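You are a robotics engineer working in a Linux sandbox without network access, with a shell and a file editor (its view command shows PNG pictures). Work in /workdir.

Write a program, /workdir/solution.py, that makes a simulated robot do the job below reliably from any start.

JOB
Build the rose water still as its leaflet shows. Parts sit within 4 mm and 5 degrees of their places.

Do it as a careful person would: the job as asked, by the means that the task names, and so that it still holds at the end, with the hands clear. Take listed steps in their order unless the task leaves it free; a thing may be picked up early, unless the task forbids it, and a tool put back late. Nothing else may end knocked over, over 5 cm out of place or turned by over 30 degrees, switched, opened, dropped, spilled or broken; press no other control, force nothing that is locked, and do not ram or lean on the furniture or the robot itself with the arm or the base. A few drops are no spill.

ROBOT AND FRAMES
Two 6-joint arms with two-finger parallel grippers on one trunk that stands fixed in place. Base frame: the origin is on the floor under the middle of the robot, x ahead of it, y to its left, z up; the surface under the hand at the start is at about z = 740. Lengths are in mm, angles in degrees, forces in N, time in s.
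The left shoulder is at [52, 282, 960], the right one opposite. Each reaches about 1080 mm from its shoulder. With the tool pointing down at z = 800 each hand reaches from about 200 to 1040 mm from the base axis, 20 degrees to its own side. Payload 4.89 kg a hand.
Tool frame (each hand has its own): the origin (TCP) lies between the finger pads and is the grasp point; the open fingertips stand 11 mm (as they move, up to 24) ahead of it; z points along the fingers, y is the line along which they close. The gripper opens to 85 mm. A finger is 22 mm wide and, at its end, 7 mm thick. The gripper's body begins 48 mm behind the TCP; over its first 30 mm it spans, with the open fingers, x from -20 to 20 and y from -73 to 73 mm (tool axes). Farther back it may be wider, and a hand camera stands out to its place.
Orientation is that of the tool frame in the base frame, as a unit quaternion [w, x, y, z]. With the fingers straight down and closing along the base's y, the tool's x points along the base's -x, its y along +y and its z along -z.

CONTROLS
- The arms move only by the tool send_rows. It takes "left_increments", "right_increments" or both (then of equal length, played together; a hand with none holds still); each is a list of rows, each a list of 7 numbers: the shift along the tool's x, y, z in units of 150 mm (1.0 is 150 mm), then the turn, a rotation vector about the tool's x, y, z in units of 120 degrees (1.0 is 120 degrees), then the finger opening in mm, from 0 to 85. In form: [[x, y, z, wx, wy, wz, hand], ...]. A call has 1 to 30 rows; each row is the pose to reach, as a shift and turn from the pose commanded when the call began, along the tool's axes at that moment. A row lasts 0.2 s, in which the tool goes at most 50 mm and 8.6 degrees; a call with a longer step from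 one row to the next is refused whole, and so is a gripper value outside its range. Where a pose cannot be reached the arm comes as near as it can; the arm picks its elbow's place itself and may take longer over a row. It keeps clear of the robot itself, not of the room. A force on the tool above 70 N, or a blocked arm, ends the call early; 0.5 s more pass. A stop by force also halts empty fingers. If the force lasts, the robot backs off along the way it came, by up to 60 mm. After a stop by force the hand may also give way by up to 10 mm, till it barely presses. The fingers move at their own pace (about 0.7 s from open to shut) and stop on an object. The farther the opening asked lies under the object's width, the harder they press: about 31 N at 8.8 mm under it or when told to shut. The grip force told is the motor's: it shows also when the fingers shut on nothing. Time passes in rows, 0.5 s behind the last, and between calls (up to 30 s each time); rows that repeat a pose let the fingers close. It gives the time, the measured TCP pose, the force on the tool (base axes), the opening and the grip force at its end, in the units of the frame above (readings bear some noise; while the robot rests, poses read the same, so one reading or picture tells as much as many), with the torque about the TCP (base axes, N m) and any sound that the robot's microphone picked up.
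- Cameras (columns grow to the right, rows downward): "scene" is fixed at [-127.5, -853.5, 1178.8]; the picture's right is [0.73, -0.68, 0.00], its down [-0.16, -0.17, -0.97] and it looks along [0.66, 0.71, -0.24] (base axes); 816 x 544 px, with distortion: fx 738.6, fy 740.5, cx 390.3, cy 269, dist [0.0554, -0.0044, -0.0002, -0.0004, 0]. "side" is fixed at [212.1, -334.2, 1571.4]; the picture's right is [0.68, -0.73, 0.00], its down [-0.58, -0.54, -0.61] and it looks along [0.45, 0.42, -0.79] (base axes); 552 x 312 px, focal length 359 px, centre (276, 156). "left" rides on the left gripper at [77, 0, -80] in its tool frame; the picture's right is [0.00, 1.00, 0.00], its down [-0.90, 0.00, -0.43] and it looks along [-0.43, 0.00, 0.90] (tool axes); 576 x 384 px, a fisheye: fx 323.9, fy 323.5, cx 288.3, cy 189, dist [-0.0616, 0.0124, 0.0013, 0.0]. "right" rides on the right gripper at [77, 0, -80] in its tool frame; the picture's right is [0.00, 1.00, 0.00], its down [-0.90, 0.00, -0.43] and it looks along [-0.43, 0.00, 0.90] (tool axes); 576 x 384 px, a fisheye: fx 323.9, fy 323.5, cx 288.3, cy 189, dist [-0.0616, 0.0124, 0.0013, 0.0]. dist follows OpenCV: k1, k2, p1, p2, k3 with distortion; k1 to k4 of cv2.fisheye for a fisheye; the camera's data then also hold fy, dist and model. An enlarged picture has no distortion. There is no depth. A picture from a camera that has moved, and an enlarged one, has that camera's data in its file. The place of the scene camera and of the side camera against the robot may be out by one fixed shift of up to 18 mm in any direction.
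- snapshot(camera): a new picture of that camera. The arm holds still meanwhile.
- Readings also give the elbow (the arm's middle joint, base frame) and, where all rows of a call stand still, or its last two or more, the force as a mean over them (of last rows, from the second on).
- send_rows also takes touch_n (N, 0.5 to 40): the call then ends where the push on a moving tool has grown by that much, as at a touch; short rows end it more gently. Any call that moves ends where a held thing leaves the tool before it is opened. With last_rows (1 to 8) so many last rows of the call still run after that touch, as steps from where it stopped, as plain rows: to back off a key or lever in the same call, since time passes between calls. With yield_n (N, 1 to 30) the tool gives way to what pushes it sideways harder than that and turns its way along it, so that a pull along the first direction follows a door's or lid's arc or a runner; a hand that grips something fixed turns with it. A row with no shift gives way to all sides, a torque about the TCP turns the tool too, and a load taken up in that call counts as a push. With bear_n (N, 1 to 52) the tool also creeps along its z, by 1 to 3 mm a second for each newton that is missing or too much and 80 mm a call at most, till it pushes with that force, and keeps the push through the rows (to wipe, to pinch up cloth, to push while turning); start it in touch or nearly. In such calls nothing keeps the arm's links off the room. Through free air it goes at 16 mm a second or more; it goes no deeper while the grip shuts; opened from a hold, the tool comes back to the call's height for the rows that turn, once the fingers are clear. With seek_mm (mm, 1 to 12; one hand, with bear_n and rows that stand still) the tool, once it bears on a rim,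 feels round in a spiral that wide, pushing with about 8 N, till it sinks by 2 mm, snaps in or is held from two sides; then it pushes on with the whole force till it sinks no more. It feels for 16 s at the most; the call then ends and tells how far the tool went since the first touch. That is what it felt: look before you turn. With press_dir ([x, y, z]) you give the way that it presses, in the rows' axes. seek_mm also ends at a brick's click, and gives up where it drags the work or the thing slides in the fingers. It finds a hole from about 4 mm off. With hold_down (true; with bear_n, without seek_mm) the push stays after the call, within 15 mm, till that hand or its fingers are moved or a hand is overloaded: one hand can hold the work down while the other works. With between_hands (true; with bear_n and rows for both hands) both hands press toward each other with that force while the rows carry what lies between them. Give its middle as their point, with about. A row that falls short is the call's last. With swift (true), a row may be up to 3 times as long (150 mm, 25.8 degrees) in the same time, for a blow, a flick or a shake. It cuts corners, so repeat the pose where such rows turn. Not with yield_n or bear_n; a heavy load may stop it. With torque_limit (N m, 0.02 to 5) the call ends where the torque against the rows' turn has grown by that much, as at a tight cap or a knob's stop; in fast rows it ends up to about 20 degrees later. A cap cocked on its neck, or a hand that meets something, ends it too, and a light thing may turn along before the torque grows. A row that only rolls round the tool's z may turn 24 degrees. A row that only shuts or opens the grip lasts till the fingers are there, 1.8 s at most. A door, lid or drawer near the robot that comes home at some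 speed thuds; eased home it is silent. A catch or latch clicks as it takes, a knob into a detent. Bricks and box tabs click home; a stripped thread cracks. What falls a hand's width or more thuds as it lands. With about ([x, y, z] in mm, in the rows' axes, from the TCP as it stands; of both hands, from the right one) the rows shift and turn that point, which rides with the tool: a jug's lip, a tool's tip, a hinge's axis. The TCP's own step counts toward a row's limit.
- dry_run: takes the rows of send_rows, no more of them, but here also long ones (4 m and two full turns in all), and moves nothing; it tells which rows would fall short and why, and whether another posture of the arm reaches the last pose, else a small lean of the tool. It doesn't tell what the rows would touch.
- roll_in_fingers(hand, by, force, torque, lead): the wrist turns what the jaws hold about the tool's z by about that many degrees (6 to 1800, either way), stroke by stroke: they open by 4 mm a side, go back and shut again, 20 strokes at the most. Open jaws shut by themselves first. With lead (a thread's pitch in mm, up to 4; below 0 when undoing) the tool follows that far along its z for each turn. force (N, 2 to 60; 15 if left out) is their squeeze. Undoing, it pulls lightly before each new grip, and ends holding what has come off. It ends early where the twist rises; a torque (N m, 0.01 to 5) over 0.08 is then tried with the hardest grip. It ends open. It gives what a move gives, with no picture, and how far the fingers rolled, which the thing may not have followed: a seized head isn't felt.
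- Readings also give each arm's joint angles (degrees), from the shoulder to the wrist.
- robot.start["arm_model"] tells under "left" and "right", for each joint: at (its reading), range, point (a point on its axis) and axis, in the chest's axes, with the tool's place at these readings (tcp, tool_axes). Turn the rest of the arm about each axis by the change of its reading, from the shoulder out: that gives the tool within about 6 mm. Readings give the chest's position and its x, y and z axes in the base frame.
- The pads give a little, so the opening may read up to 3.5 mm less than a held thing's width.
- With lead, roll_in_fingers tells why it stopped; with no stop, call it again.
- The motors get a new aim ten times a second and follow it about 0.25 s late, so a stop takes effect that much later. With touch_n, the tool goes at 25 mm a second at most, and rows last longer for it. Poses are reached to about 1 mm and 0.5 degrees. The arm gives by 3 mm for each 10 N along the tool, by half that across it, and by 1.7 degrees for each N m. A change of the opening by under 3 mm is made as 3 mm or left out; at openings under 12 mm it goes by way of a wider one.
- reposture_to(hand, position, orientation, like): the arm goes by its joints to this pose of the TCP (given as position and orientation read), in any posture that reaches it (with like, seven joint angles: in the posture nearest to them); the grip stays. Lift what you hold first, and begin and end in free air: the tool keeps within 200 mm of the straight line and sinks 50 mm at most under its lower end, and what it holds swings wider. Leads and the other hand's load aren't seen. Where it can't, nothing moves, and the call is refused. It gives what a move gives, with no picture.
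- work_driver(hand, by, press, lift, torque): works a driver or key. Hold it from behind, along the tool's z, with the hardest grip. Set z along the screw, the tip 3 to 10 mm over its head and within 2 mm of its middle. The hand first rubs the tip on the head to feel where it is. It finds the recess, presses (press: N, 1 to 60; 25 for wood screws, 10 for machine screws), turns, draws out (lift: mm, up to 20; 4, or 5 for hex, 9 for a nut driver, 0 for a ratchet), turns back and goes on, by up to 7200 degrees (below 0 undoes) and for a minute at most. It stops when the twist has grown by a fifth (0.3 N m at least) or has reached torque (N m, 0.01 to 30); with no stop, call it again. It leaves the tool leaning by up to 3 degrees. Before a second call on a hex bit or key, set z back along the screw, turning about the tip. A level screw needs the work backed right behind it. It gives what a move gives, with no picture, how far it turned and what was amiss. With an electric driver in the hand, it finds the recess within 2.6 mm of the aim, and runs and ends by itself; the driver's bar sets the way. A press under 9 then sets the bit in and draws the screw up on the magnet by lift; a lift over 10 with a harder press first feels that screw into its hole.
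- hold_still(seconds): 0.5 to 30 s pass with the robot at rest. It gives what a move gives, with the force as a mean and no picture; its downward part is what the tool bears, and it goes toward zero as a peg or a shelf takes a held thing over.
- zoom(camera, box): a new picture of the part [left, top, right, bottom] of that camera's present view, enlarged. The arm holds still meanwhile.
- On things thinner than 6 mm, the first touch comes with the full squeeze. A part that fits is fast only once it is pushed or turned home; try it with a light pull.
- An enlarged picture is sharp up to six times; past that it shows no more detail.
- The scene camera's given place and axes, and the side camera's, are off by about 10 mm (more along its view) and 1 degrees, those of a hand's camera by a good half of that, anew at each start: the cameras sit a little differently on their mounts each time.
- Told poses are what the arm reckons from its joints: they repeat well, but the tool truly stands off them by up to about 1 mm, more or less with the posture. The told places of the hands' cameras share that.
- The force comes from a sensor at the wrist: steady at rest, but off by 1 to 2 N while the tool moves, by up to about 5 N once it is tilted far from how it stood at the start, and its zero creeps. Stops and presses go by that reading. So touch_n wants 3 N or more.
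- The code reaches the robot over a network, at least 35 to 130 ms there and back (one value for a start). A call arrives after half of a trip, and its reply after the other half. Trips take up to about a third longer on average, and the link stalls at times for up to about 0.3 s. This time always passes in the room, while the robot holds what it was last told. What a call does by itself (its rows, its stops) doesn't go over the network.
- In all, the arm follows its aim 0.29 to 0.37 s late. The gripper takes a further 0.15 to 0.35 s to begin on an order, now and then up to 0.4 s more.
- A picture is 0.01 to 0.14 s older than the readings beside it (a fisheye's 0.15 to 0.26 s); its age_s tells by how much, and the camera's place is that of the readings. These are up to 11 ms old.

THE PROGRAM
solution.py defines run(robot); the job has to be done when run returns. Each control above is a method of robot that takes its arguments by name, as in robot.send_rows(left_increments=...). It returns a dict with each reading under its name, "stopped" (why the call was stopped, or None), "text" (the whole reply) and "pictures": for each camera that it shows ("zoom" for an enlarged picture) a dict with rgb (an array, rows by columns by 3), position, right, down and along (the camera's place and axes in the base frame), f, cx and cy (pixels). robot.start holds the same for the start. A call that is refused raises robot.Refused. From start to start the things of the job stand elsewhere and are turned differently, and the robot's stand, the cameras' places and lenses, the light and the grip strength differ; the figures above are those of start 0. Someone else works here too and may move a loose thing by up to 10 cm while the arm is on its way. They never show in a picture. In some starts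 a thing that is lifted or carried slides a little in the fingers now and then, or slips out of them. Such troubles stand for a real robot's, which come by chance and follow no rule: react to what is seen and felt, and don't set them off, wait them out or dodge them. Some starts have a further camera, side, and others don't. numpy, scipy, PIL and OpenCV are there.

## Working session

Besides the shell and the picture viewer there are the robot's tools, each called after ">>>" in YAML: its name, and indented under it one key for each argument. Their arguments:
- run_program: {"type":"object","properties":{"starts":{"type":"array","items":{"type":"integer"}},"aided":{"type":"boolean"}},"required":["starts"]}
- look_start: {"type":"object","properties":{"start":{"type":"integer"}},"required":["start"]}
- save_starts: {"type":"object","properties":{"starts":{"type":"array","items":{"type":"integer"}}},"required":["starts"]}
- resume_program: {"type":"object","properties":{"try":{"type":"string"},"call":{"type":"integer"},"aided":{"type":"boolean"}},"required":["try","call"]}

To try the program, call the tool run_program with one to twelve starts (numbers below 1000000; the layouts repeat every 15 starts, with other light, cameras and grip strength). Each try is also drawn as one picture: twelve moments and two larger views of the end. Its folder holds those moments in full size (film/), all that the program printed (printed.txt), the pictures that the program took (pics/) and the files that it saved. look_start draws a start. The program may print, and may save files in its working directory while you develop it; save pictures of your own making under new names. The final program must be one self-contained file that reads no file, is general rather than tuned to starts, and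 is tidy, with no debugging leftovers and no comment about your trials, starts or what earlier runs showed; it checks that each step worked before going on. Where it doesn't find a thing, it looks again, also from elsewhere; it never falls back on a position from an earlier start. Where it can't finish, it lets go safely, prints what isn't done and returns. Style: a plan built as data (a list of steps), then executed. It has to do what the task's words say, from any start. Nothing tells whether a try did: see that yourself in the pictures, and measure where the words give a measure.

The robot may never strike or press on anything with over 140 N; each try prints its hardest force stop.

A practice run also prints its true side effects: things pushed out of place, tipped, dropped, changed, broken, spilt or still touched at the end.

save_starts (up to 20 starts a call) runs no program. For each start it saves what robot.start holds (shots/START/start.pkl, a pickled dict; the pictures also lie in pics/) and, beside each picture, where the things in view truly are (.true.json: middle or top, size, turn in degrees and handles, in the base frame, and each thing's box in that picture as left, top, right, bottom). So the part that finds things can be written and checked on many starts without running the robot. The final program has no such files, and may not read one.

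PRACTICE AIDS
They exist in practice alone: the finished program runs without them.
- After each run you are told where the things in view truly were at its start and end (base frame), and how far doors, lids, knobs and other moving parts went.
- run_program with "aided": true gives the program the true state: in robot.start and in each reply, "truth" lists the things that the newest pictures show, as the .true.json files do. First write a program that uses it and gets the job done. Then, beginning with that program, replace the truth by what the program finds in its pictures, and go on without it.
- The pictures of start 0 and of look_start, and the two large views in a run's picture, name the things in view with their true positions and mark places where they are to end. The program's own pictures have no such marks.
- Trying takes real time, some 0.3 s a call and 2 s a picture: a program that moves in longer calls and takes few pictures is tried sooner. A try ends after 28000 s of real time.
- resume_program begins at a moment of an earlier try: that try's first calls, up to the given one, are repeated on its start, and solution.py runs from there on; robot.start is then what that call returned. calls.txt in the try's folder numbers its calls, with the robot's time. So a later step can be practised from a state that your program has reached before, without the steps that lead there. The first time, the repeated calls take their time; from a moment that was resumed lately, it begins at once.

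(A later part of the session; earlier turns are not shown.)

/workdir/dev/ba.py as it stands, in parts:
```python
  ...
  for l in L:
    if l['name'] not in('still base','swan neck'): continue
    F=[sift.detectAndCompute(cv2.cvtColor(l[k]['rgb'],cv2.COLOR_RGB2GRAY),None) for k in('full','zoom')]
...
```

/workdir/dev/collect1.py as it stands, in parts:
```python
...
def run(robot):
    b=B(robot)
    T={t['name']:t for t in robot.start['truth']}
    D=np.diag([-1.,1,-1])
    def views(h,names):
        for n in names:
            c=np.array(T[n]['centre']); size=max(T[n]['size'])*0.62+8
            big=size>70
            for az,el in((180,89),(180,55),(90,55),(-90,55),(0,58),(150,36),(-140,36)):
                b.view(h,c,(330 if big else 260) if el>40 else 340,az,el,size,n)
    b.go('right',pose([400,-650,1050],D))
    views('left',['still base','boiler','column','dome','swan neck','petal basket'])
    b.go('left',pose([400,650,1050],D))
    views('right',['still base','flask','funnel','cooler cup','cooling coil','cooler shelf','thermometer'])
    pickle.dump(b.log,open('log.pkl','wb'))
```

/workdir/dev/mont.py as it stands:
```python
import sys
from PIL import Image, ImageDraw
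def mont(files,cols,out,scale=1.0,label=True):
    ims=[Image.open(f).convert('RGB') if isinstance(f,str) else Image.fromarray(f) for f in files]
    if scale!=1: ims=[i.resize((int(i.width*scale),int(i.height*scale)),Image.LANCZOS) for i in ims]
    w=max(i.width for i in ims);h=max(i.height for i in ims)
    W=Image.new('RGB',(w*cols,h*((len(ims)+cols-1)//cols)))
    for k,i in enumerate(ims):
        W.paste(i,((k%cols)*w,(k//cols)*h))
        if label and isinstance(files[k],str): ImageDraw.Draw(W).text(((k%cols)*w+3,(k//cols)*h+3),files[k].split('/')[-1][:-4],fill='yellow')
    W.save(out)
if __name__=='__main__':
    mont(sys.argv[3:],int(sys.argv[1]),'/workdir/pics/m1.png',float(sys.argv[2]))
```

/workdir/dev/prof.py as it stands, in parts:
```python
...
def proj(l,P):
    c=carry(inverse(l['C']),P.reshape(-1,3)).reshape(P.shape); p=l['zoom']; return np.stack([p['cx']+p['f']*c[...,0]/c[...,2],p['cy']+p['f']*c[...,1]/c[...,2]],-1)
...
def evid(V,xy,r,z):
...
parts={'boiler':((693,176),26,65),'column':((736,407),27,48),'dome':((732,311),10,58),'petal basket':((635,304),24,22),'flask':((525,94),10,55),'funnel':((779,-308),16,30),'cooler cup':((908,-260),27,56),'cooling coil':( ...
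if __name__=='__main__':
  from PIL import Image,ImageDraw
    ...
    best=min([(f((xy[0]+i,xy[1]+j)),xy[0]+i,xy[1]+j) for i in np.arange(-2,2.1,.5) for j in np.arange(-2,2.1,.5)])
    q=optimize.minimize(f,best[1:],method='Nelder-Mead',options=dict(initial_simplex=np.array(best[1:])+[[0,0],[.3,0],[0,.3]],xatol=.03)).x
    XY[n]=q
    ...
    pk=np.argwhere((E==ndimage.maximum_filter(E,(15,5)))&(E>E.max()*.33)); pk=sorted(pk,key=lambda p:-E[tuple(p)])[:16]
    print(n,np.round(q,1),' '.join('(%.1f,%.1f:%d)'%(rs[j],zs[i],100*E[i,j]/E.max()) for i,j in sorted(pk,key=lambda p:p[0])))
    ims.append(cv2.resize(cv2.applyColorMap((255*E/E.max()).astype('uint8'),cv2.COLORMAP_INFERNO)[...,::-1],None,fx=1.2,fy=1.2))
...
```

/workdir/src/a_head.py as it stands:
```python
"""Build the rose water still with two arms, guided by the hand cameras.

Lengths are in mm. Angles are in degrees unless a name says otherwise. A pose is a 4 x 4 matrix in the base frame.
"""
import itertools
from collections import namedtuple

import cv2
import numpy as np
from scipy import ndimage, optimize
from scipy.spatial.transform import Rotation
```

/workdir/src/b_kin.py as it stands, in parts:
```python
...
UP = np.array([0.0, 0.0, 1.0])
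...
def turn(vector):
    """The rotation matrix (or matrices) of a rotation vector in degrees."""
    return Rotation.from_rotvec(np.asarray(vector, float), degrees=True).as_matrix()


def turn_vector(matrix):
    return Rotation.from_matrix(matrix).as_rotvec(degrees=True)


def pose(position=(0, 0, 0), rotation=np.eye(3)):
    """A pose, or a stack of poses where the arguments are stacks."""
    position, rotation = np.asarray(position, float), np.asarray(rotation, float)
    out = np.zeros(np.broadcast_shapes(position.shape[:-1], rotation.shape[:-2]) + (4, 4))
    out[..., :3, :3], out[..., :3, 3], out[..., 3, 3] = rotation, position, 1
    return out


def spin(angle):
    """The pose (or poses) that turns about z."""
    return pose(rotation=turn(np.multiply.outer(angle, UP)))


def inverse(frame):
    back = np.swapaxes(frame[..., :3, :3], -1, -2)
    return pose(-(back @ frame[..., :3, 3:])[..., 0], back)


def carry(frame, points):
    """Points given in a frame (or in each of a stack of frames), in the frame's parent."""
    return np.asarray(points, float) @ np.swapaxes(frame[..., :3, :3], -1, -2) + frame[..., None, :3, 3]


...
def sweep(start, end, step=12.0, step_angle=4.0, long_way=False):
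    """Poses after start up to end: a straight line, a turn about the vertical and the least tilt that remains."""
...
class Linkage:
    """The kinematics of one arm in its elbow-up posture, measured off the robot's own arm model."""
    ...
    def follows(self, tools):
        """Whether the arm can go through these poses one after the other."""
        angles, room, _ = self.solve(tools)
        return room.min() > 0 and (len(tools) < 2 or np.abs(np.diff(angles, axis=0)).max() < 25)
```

```bash
cd /workdir && d=$(ls -d runs/* | tail -1); cat $d/printed.txt | cut -c1-300; python3 - <<E
import pickle,sys; sys.path.insert(0,'dev')
from mont import mont
L=pickle.load(open('$d/log.pkl','rb'))
mont([l['side']['rgb'][:,(100 if 'neck' not in l['name'] else 0):(716 if 'neck' not in l['name'] else 816)][:,::1] for l in L if 'neck' not in l['name']],3,'pics/m1.png',0.9)
E
```

```text
boiler width 56.8 grip 36.8 [0.5, -0.1, 1.2]
  weight [-0.04 -0.06 -3.23] 56.8 
column width 47.2 grip 0.1 [-0.1, 0.1, 1.0]
  weight [ 0.04  0.09 -0.87] 47.2 
SHORT [734. 328. 798.] [734.4 327.8 818.1] [-3.5, 37.2, 0.0, 90.4, 127.5, 90.2, -3.3] ], [-0.0002, -0.0001, 1.0]]
stops so far: 1, the hardest at 70 N
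stopped in row 3 (left hand): the force on the tool passed its limit at 70 N (the readings are from after the stop); the commanded pose is now the measured one
SHORT [734.  328.  788.5] [734.7 329.  790.5] [-3.8, 39.4, 0.0, 91.3, 130.8, 89.6, -3.7] [-0.0001, 0.0, 1.0]]
stops so far: 1, the hardest at 70 N
SHORT [734.  328.  788.5] [733.5 326.6 790.3] [-3.3, 39.5, 0.0, 91.1, 130.5, 90.5, -3.2] ], [-0.0002, -0.0002, 1.0]]
stops so far: 1, the hardest at 70 N
SHORT [734. 328. 838.] [733.9 328.4 834. ] [-3.7, 35.7, 0.0, 90.0, 125.7, 89.8, -4.1] 0, 0.0, 1.0]]
stops so far: 1, the hardest at 70 N
dome width 22.8 grip 36.4 [0.3, 0.4, 0.8]
  weight [ 0.1  -0.27 -2.03] 22.8 so far: 1, the hardest at 70 N
petal basket width 14.0 grip 41.9 [0.5, -0.4, 0.7]
  weight [-0.04  0.14 -0.92] 14.0 so far: 1, the hardest at 70 N
swan neck width 11.6 grip 39.5 [0.2, 0.2, 0.4]
  weight [ 0.5  -0.21 -1.57] 11.6 so far: 1, the hardest at 70 N
flask width 20.8 grip 36.8 [-0.4, 0.1, 0.4]
  weight [-0.08  0.48 -0.64] 20.8 so far: 1, the hardest at 70 N
funnel width 34.0 grip 37.8 [-0.4, 0.0, 0.9]
  weight [-0.18  0.07 -0.85] 34.0 so far: 1, the hardest at 70 N
cooler cup width 56.8 grip 38.8 [-0.3, 0.1, 0.7]
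  weight [-0.19  0.29 -1.45] 56.8 so far: 1, the hardest at 70 N
cooler shelf width 54.0 grip 36.6 [-0.4, -0.1, -0.3]
  weight [ 0.06 -0.01 -1.18] 54.0 so far: 1, the hardest at 70 N
cooling coil width 22.8 grip 37.7 [-1.0, -0.5, 0.5]
  weight [-0.45  0.5  -1.25] 22.8 so far: 1, the hardest at 70 N
```

View /workdir/pics/m1.png

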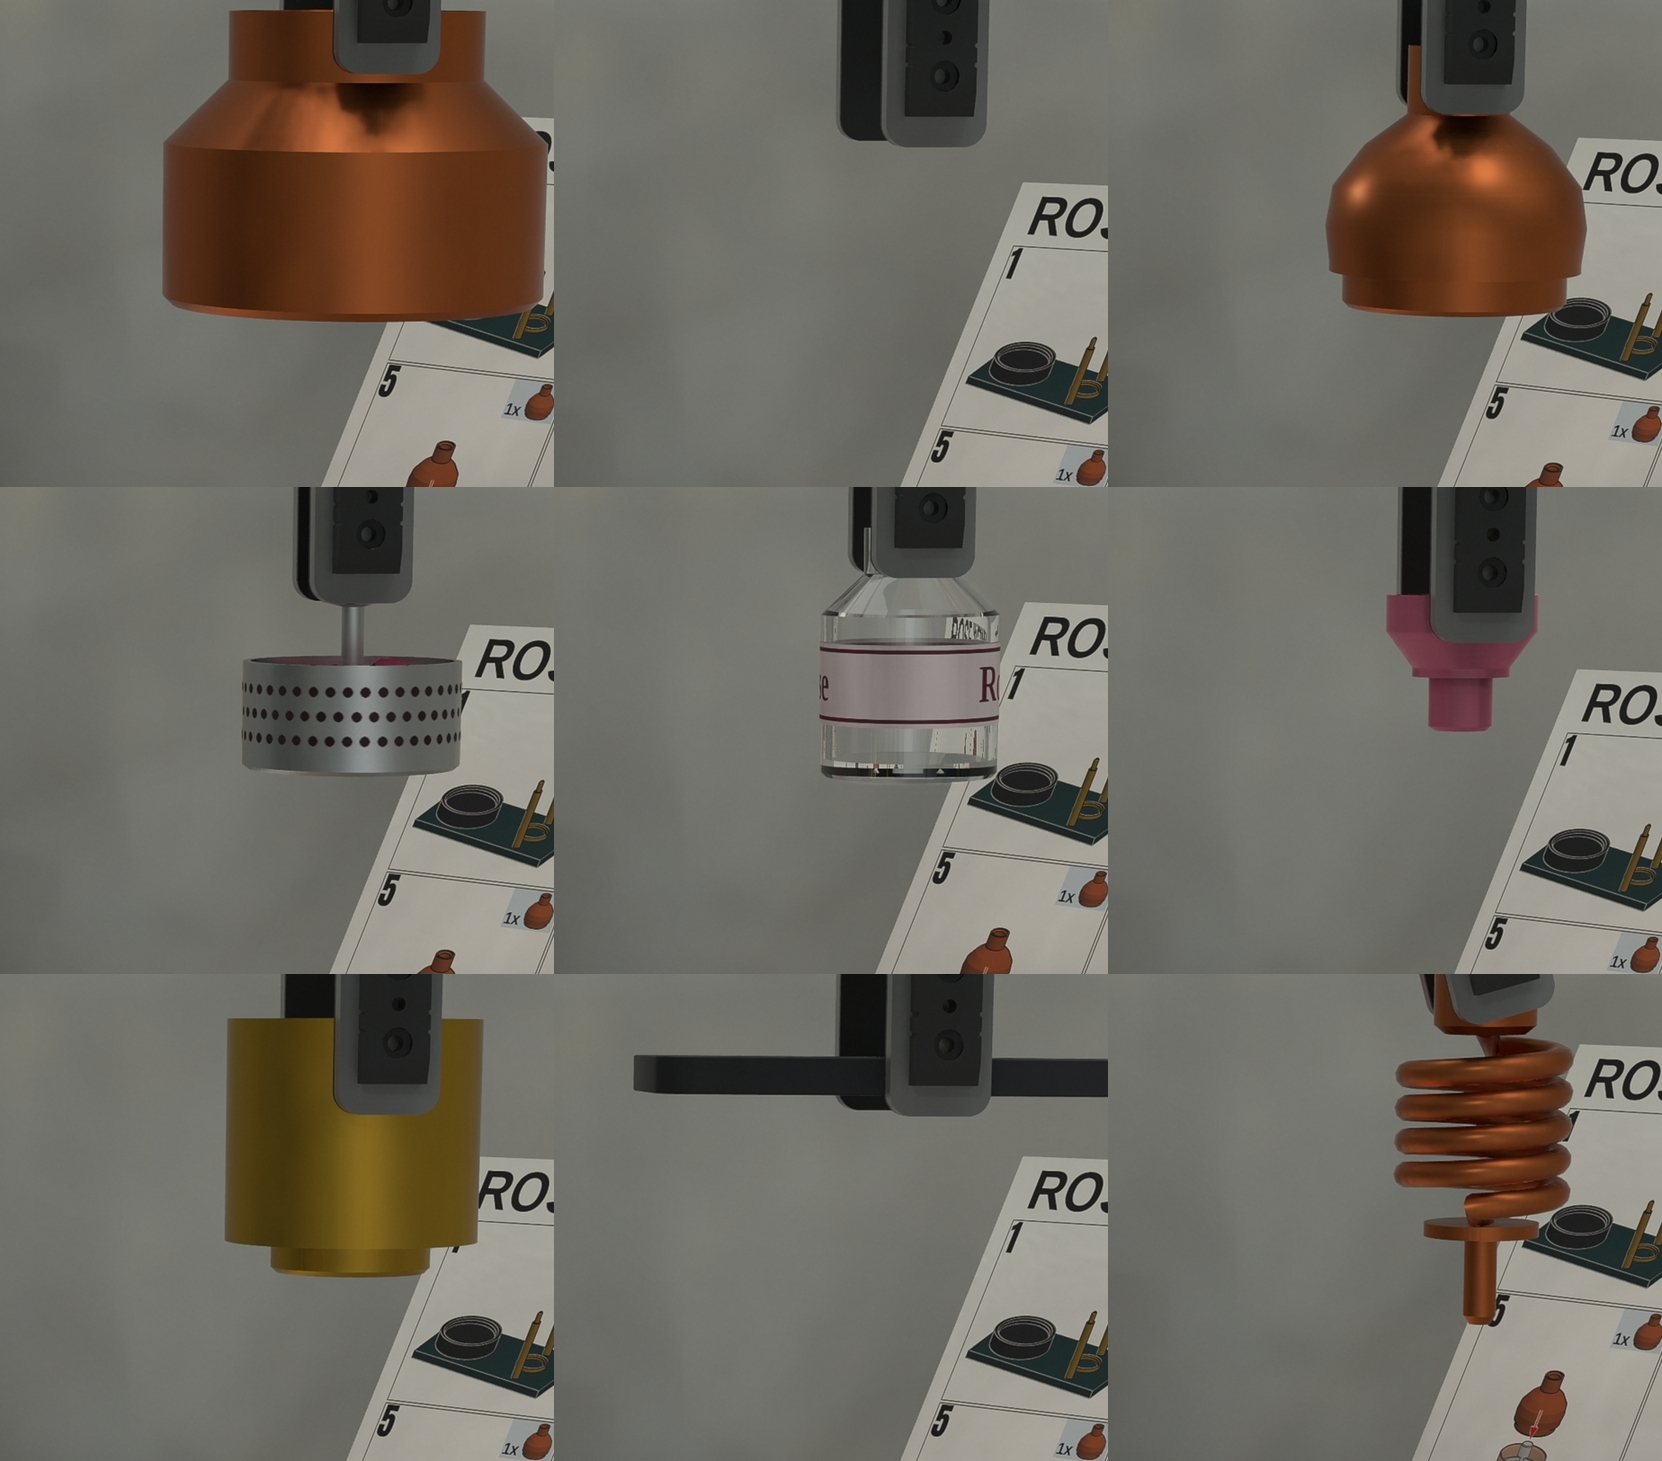

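```bash
cd /workdir && d=runs/007_start11; ls $d/film; python3 - <<E
import pickle,sys,glob,cv2; sys.path.insert(0,'dev')
from mont import mont
from PIL import Image
import numpy as np
L=pickle.load(open('$d/log.pkl','rb'))
for l in L: print(l['name'],l['side']['f'],l['side']['cx'],l['side']['cy'],np.dot(l['tool'][:3,3]-l['side']['position'],l['side']['along']))
F=sorted(glob.glob('$d/film/*'))
a=np.hstack([L[4]['side']['rgb'][:540]]+[np.array(Image.open(f).convert('RGB'))[150:420,0:400].repeat(2,0).repeat(2,1) for f in F[2:3]])
b=np.vstack([np.hstack([cv2.resize(l['zoom']['rgb'],(323,323),interpolation=cv2.INTER_AREA) for l in L[k:k+5]]) for k in(0,5)])
Image.fromarray(np.vstack([a[:,:1615],b])).save('pics/m1.png')
mont([np.array(Image.open(f).convert('RGB'))[150:420,0:400] for f in F[:4]],4,'pics/m2.png')
E
```

```text
00_0s.png
01_25s.png
02_43s.png
03_69s.png
04_94s.png
05_121s.png
06_144s.png
07_182s.png
08_229s.png
09_284s.png
10_335s.png
11_411s.png
boiler 3453.9 210.0 743.7 688.7219399999999
column 3435.2 210.0 815.0 688.42563
dome 3447.1 210.0 767.5 688.6205700000002
petal basket 3447.1 210.0 767.5 688.6944000000001
swan neck 2909.5 240.5 731.7 688.75713
flask 3453.9 210.0 743.7 688.64856
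funnel 3435.2 210.0 815.0 688.95309
cooler cup 3435.2 210.0 815.0 687.9344699999999
cooler shelf 3435.2 210.0 815.0 688.20081
cooling coil 3460.7 210.0 695.0 688.30506Traceback (most recent call last):
  File "<stdin>", line 8, in <module>
    return _nx.concatenate(arrs, 1, dtype=dtype, casting=casting)
           ~~~~~~~~~~~~~~~^^^^^^^^^^^^^^^^^^^^^^^^^^^^^^^^^^^^^^^
ValueError: all the input array dimensions except for the concatenation axis must match exactly, but along dimension 0, the array at index 0 has size 540 and the array at index 1 has size 500
```

View /workdir/pics/m1.png

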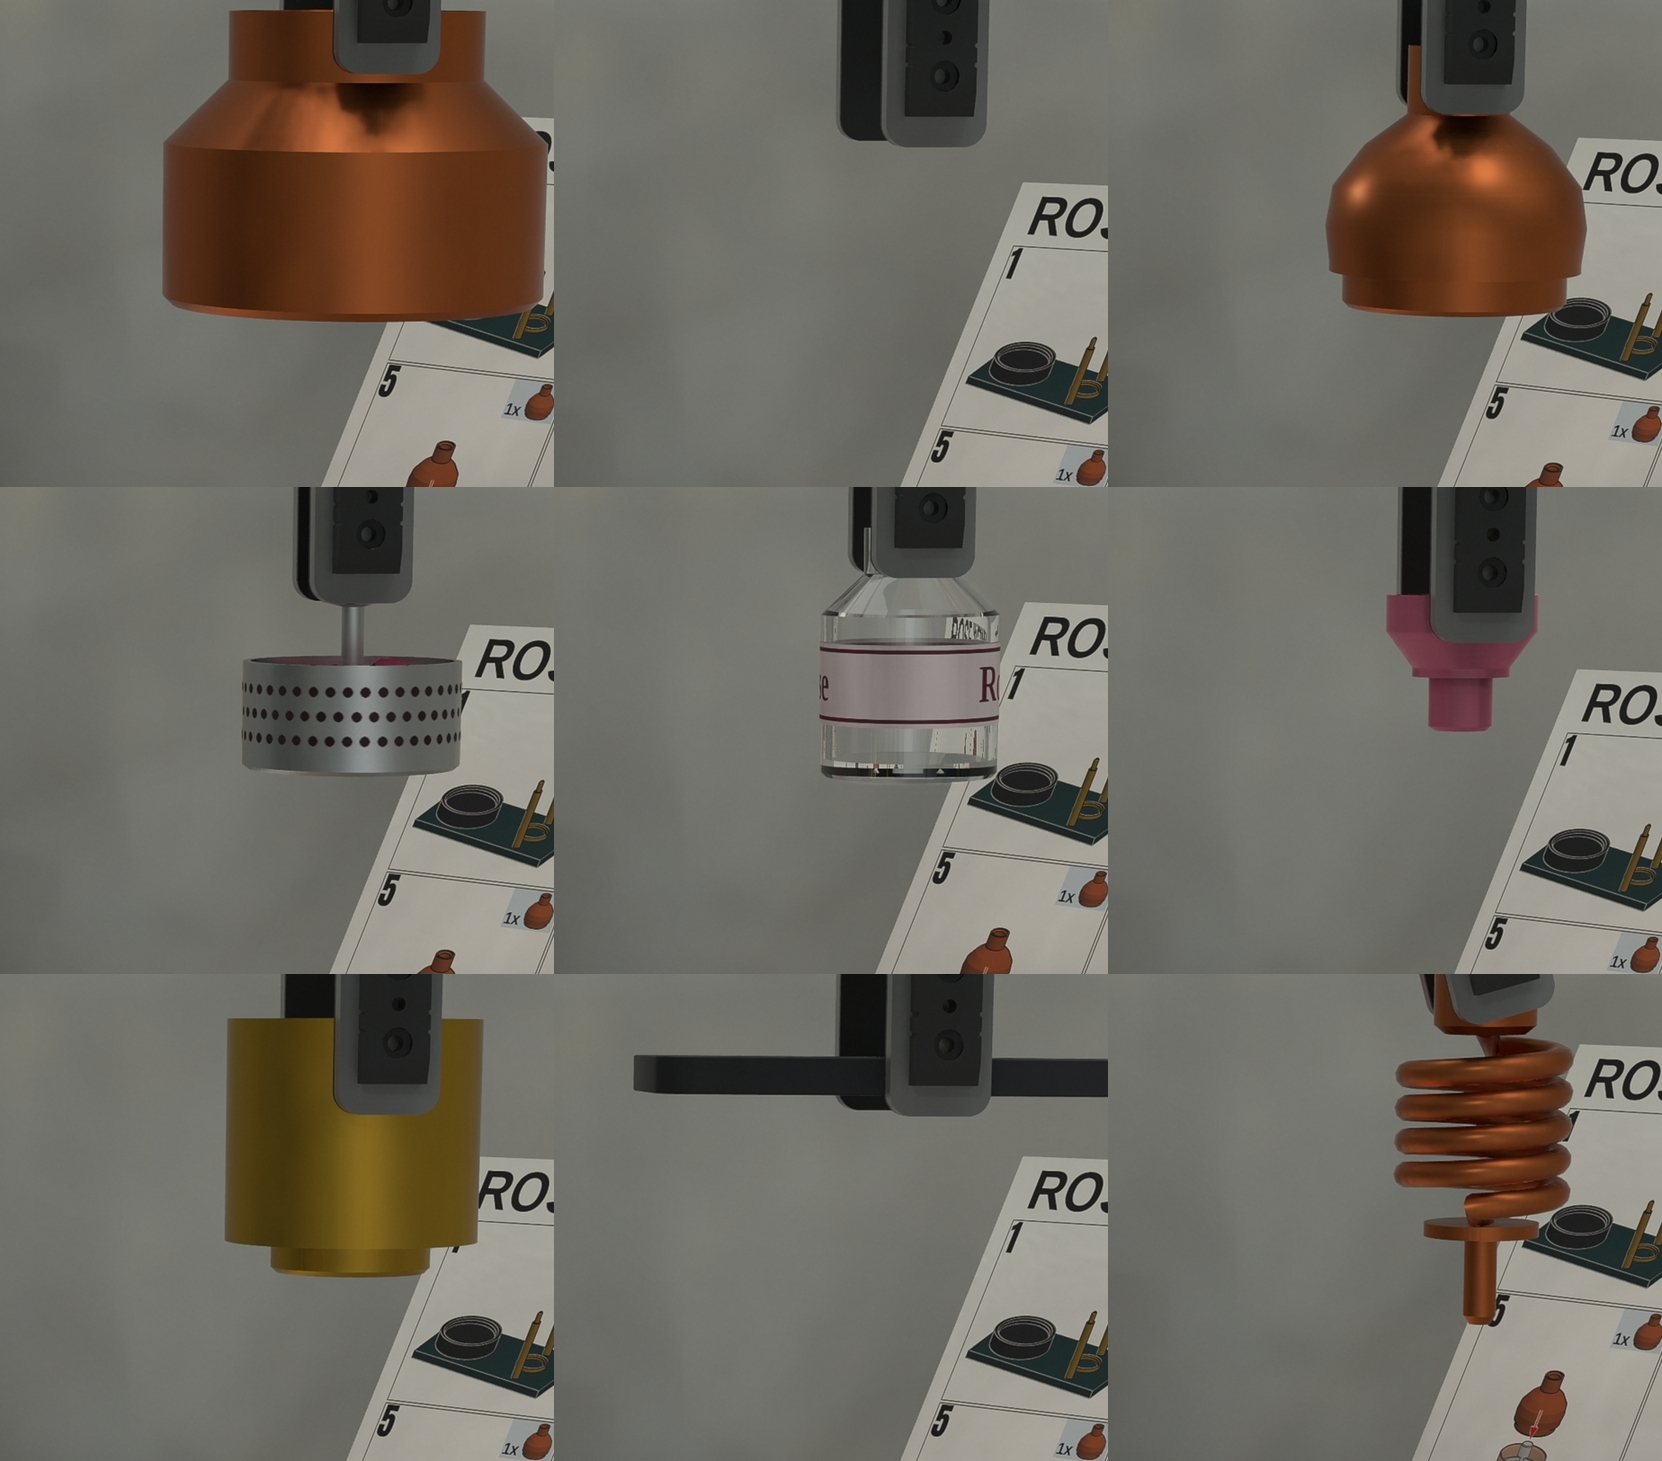

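View /workdir/pics/m2.png

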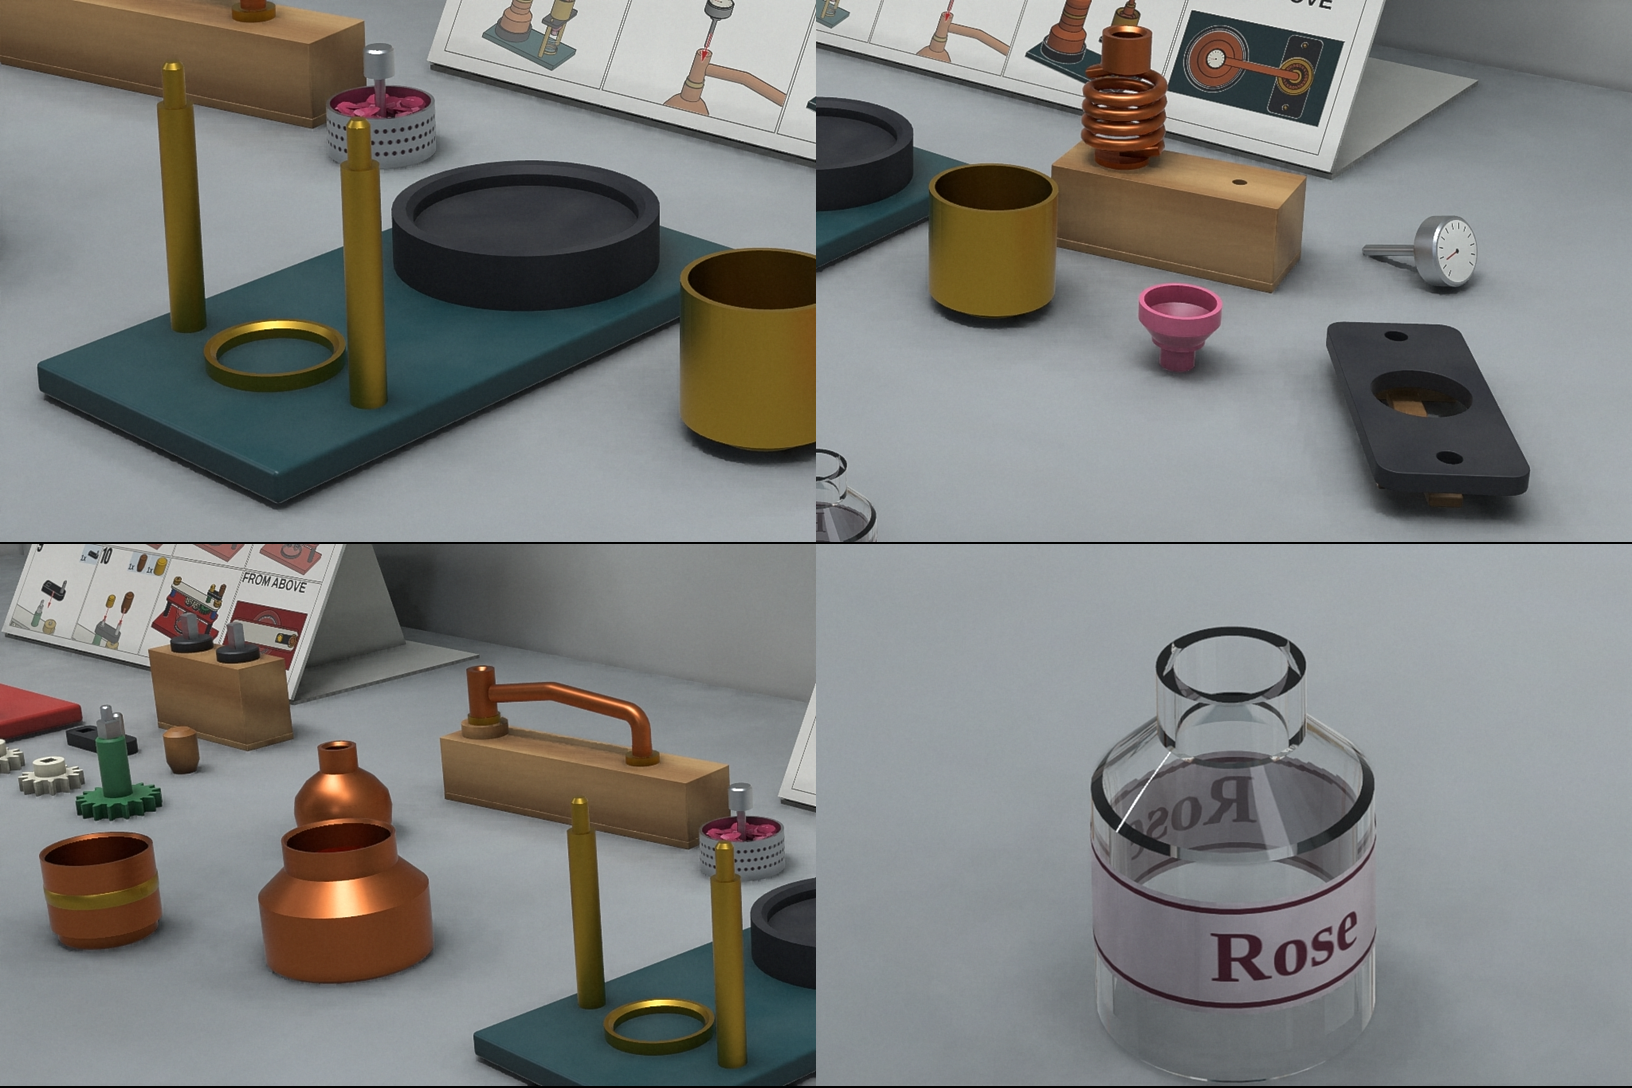

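```bash
cd /workdir && d=runs/007_start11; rm pics/m*.png; python3 - <<E
import pickle,sys,glob,cv2; sys.path.insert(0,'dev')
from PIL import Image
import numpy as np
L=pickle.load(open('$d/log.pkl','rb'))
F=sorted(glob.glob('$d/film/*'))
f=[np.array(Image.open(x).convert('RGB')) for x in F]; print(f[0].shape)
g=np.vstack([np.hstack([cv2.resize(f[k][130:330,0:300],(400,270)) for k in ks]) for ks in((0,2),(3,5))])
a=np.hstack([L[4]['side']['rgb'][:540],g])
b=np.vstack([np.hstack([cv2.resize(l['zoom']['rgb'],(323,323),interpolation=cv2.INTER_AREA) for l in L[k:k+5]]) for k in(0,5)])
Image.fromarray(np.vstack([a[:,:1615],b])).save('pics/m1.png')
E
```

```text
(400, 640, 3)
```

View /workdir/pics/m1.png

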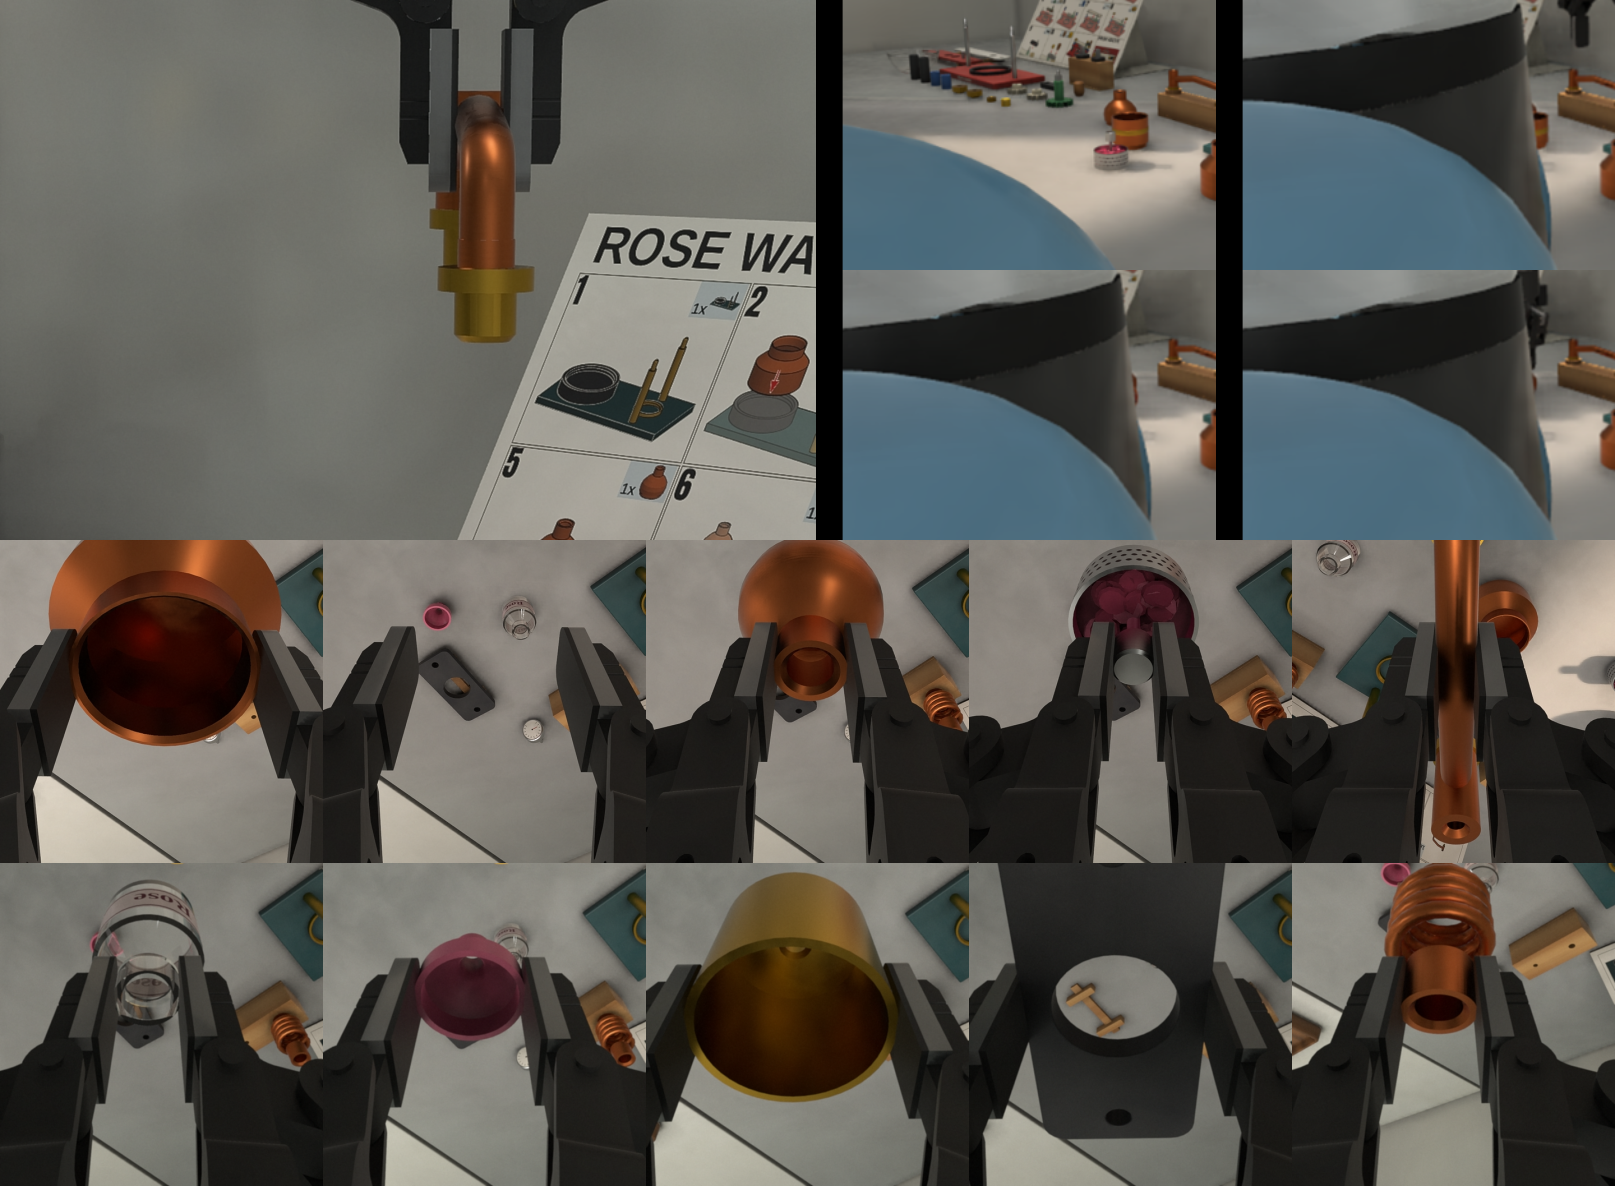

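```bash
cd /workdir && rm -f pics/m*.png; cat > dev/prof2.py <<'E'
import sys; sys.path.insert(0,'dev')
from prof import *
from PIL import Image
def peaks(n,V,xy,r0,z0,rs,zs,rad=2):
    rr,zz=np.meshgrid(np.arange(max(r0-3,1),r0+3,.3),np.arange(z0-3,z0+3.1,.5))
    f=lambda q:-np.sort(evid(V,q,rr,zz))[-6:].mean()
    best=min([(f((xy[0]+i,xy[1]+j)),xy[0]+i,xy[1]+j) for i in np.arange(-rad,rad+.1,1) for j in np.arange(-rad,rad+.1,1)])
    q=optimize.minimize(f,best[1:],method='Nelder-Mead',options=dict(initial_simplex=np.array(best[1:])+[[0,0],[.3,0],[0,.3]],xatol=.03)).x
    rr,zz=np.meshgrid(rs,zs); E=evid(V,q,rr,zz).reshape(rr.shape)
    pk=np.argwhere((E==ndimage.maximum_filter(E,(11,5)))&(E>E.max()*.4)); pk=sorted(pk,key=lambda p:-E[tuple(p)])[:10]
    print(n,np.round(q,1),' '.join('(%.1f,%.1f:%d)'%(rs[j],zs[i],100*E[i,j]/E.max()) for i,j in sorted(pk,key=lambda p:-p[0])))
    return q
def ortho(l,F,xr,yr,s,grid=10):
    X,Y=np.meshgrid(np.arange(xr[0],xr[1],1/s),np.arange(yr[1],yr[0],-1/s))
    u=proj(l,carry(F,np.stack([X,Y,0*X],-1).reshape(-1,3)).reshape(X.shape+(3,))).astype(np.float32)
    im=cv2.remap(l['zoom']['rgb'],u,None,2); im=(255*(im/255.)**.7).astype('uint8'); o=im.copy()
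    for x in np.arange(np.ceil(xr[0]/grid)*grid,xr[1],grid): k=int(round((x-xr[0])*s)); cv2.line(o,(k,0),(k,9999),(0,255,255)); cv2.putText(im,'%d'%x,(k+1,10),0,.33,(0,0,255))
    for y in np.arange(np.ceil(yr[0]/grid)*grid,yr[1],grid): k=int(round((yr[1]-y)*s)); cv2.line(o,(0,k),(9999,k),(0,255,255)); cv2.putText(im,'%d'%y,(0,k-1),0,.33,(0,0,255))
    return cv2.addWeighted(im,.75,o,.25,0)
if __name__=='__main__':
  V=[l for l in L if l['name']=='still base' and l['hand']=='right']
  B=pose([616,-99,740])@spin(138)
  out={}
  for n,p,r0,z0,rs,zs in [('burner',(-60,0),48,31,(38,55),(5,40)),('ring',(70,0),24,16,(17,30),(5,25)),('postA',(70,45),4,114,(1,9),(90,120)),('postB',(70,-45),4,114,(1,9),(90,120))]:
    q=peaks(n,V,carry(B,[[*p,0]])[0][:2],r0,z0,np.arange(*rs,.2),np.arange(*zs,.25),6); print('   local',carry(inverse(B),[[*q,740]]))
  V=[l for l in L if l['name']=='cooler shelf']; S=pose([662,-319,740])@spin(-64)
  for n,p,r0 in[('mid',(0,0),18),('a',(0,45),4.5),('b',(0,-45),4.5)]:
    q=peaks(n,V,carry(S,[[*p,0]])[0][:2],r0,20,np.arange(1,25,.2),np.arange(8,24,.25),3); print('   local',carry(inverse(S),[[*q,740]]))
  V=[l for l in L if l['name']=='swan neck']; N=pose([883,285,740])@spin(-100)
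  q=peaks('riser',V,carry(N,[[-65,0,0]])[0][:2],7,85,np.arange(1,20,.2),np.arange(40,90,.25),3); print('   local',carry(inverse(N),[[*q,740]]))
  ims=[ortho(V[2],N@pose(rotation=turn([90,0,0])),(-95,125),(-10,95),5)]
  V=[l for l in L if l['name']=='thermometer']; T=pose([791,-369,750])@spin(-5)
  t=ortho(V[0],T@pose(rotation=turn([0,-19,0])),(-35,35),(-25,25),7,5)
  W=np.zeros((525,1100+490,3),'uint8'); W[:,:1100]=ims[0][:525,:1100]; W[:350,1100:]=t[:350,:490]
  Image.fromarray(W).save('pics/m1.png')
E
python3 dev/prof2.py
```

```text
burner [ 662.1 -139.7] (51.8,35.0:100) (46.4,35.0:83) (43.4,32.5:72) (45.6,30.0:86) (43.4,27.8:93) (54.0,19.5:65) (54.8,18.5:65) (52.4,14.8:79)
   local [[-61.5   -0.61   0.  ]]
ring [566.1 -52.5] (25.4,19.2:100) (22.4,19.2:91) (22.6,15.2:91) (21.2,12.5:83)
   local [[68.19 -1.12  0.  ]]
postA [533.8 -87.8] (2.6,115.0:99) (4.0,113.0:77) (6.6,99.0:76) (3.4,97.8:61) (1.6,92.5:41)
   local [[68.54 46.71  0.  ]]
postB [598.3 -17. ] (2.6,115.0:100) (3.8,112.5:79) (6.4,99.0:74) (3.4,97.5:66)
   local [[ 68.05 -49.06   0.  ]]
mid [ 661.9 -318.7] (18.8,19.0:100) (16.6,15.0:41) (18.4,12.2:53)
   local [[-0.33  0.09  0.  ]]
a [ 704.8 -297.3] (4.6,19.2:99)
   local [[-0.8  47.96  0.  ]]
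b [ 618.9 -339.7] (4.6,19.2:100)
   local [[ -0.23 -47.78   0.  ]]
riser [895.  348.3] (6.4,86.0:51) (7.0,85.8:51) (8.8,84.5:84) (5.2,84.5:77) (3.0,82.5:100) (10.4,49.8:42)
   local [[-64.38   0.86   0.  ]]
```

View /workdir/pics/m1.png

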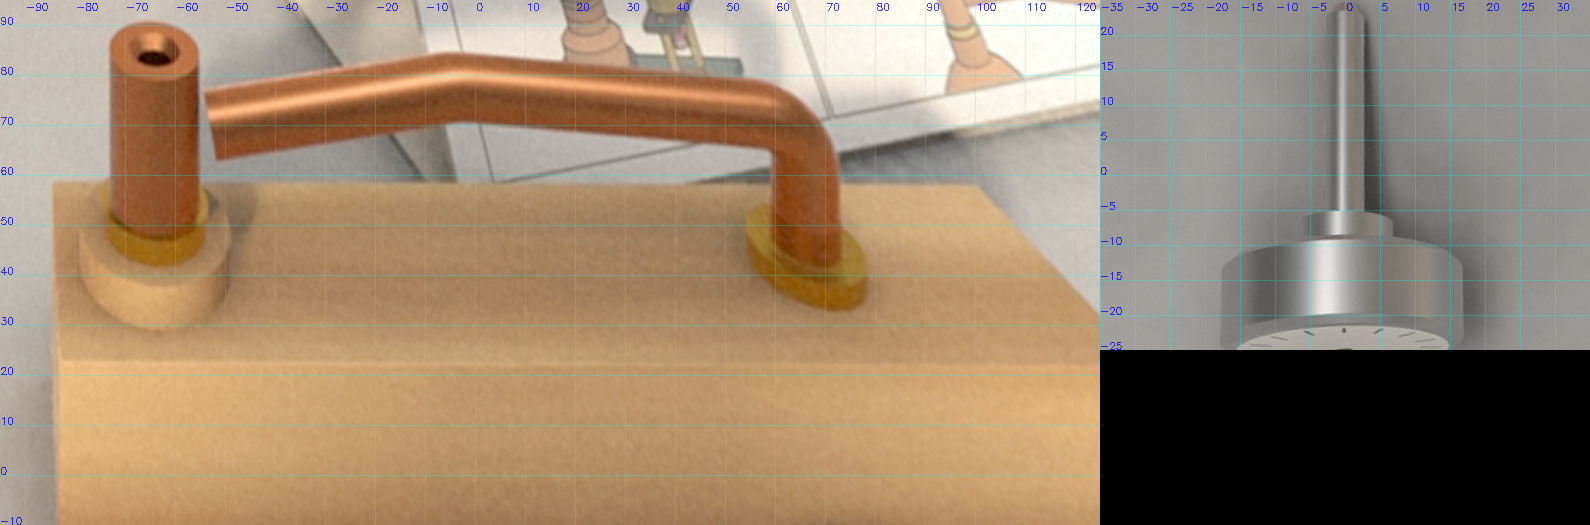

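```bash
cd /workdir
cat > src/c_arm.py <<'E'

class Arm:
    """Drives one arm and keeps track of its commanded pose."""

    FAST, STEADY, SLOW = (44.0, 8.0), (28.0, 6.0), (10.0, 2.5)

    def __init__(self, robot, hand):
        self.robot, self.hand = robot, hand
        self.linkage = Linkage(robot.start, hand)
        self.reading = robot.start
        self.aim = self.tool
        self.opening = 85.0
        self.mount = np.eye(4)

    @property
    def tool(self):
        w, x, y, z = self.reading[self.hand + "_orientation"]
        return pose(self.reading[self.hand + "_position"], Rotation.from_quat([x, y, z, w]).as_matrix())

    @property
    def width(self):
        return float(np.clip(self.reading[self.hand + "_width"], 0, 85))

    @property
    def force(self):
        return np.array(self.reading[self.hand + "_contact_force"], float)

    def send(self, tools, rest=2, **options):
        """Plays the poses as the rows of one call and tells whether the hand got to the last of them."""
        steps = inverse(self.aim) @ tools
        rows = np.column_stack([steps[:, :3, 3] / 150, turn_vector(steps[:, :3, :3]) / 120,
                                np.full(len(steps), self.opening)]).tolist()
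        self.reading = self.robot.send_rows(**{self.hand + "_increments": rows + rows[-1:] * rest}, **options)
        self.aim = tools[-1]
        if not self.reading["stopped"] and not self.is_at(self.aim, 1.2, 0.7):
            self.reading = self.robot.hold_still(seconds=0.8)
        if self.reading["stopped"] or not self.is_at(self.aim, 2.0, 1.0):
            self.aim = self.tool
            return False
        return True

    def is_at(self, tool, distance, angle):
        error = inverse(tool) @ self.tool
        return np.linalg.norm(error[:3, 3]) < distance and np.linalg.norm(turn_vector(error[:3, :3])) < angle

    def follow(self, tools, pace):
        """Goes along closely spaced poses, starting and ending gently."""
        tools = np.concatenate([self.aim[None], tools])
        steps = inverse(tools[:-1]) @ tools[1:]
        cost = np.maximum(np.linalg.norm(steps[:, :3, 3], axis=1) / pace[0],
                          np.linalg.norm(turn_vector(steps[:, :3, :3]), axis=1) / pace[1])
        done = np.concatenate([[0], np.cumsum(cost + 1e-6)])
        calls = int(np.ceil(done[-1] / 22))
        for call in range(calls):
            speeds = next(s for s in map(self.ramp, itertools.count(1)) if s.sum() >= done[-1] / calls)
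            at = np.interp((call + np.cumsum(speeds) / speeds.sum()) * done[-1] / calls, done, np.arange(len(done)))
            index = np.minimum(at.astype(int), len(steps) - 1)
            share = (at - index)[:, None]
            part = pose(share * steps[index, :3, 3], turn(share * turn_vector(steps[index, :3, :3])))
            if not self.send(tools[index] @ part):
                return False
        return True

    @staticmethod
    def ramp(count):
        rows = np.arange(count)
        return np.minimum(0.3 * (1 + np.minimum(rows, rows[::-1])), 1)

    def glide(self, tool, pace=STEADY):
        return self.follow(sweep(self.aim, tool), pace)

    def feel(self, tool, step=4.0, force=4.0):
        """Goes straight to a pose but stops at a touch; tells whether it got there."""
        tools = sweep(self.aim, tool, step, 2.0)
        return all(self.send(tools[i:i + 28], rest=1, touch_n=force) for i in range(0, len(tools), 28))

    def set_opening(self, opening):
        opening = float(np.clip(opening, 0, 85))
        if opening != self.opening:
            self.opening = opening
            self.send(self.aim[None], rest=3)

E
cat > dev/collect3.py <<'E'

import pickle
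def hand_pose(x,y,z,yaw,lean):
    return pose([x,y,z],turn(yaw*UP)@turn([0,180-lean,0]))
SURVEY=[(520,400,1090,0,-20),(780,420,1090,10,0),(680,150,1090,90,0),(560,250,1100,-10,30),(680,330,1090,-90,0),(740,110,1090,-20,5),(500,80,1090,0,-20)]
def run(robot):
    arms={h:Arm(robot,h) for h in('left','right')}
    log=[]
    park=lambda a:hand_pose(450,650*a.linkage.side,1100,0,0)
    print(arms['right'].glide(park(arms['right']),Arm.FAST))
    for h,a in arms.items():
        s=a.linkage.side
        for x,y,z,yaw,lean in SURVEY:
            T=hand_pose(x,y*s,z,yaw*s,lean)
            assert a.linkage.follows(sweep(a.aim,T))
            ok=a.glide(T,Arm.FAST)
            r=robot.snapshot(camera=h); a.reading=r
            if not ok: print('short',h,x,y,a.tool[:3,3])
            log.append(dict(hand=h,tool=a.tool,aim=a.aim,full=r['pictures'][h],width=a.width,truth=r.get('truth')))
        for w in(50,20):
            a.set_opening(w); r=robot.zoom(camera=h,box=[168,144,408,384]); a.reading=r
            log.append(dict(hand=h,tool=a.tool,aim=a.aim,full=r['pictures']['zoom'],width=a.width,truth=r.get('truth'),pads=True))
        a.set_opening(85)
        a.glide(park(a),Arm.FAST)
    pickle.dump(log,open('log.pkl','wb'))
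E
cat src/a_head.py src/b_kin.py src/c_arm.py dev/collect3.py > solution.py
```

```text
(no output)
```

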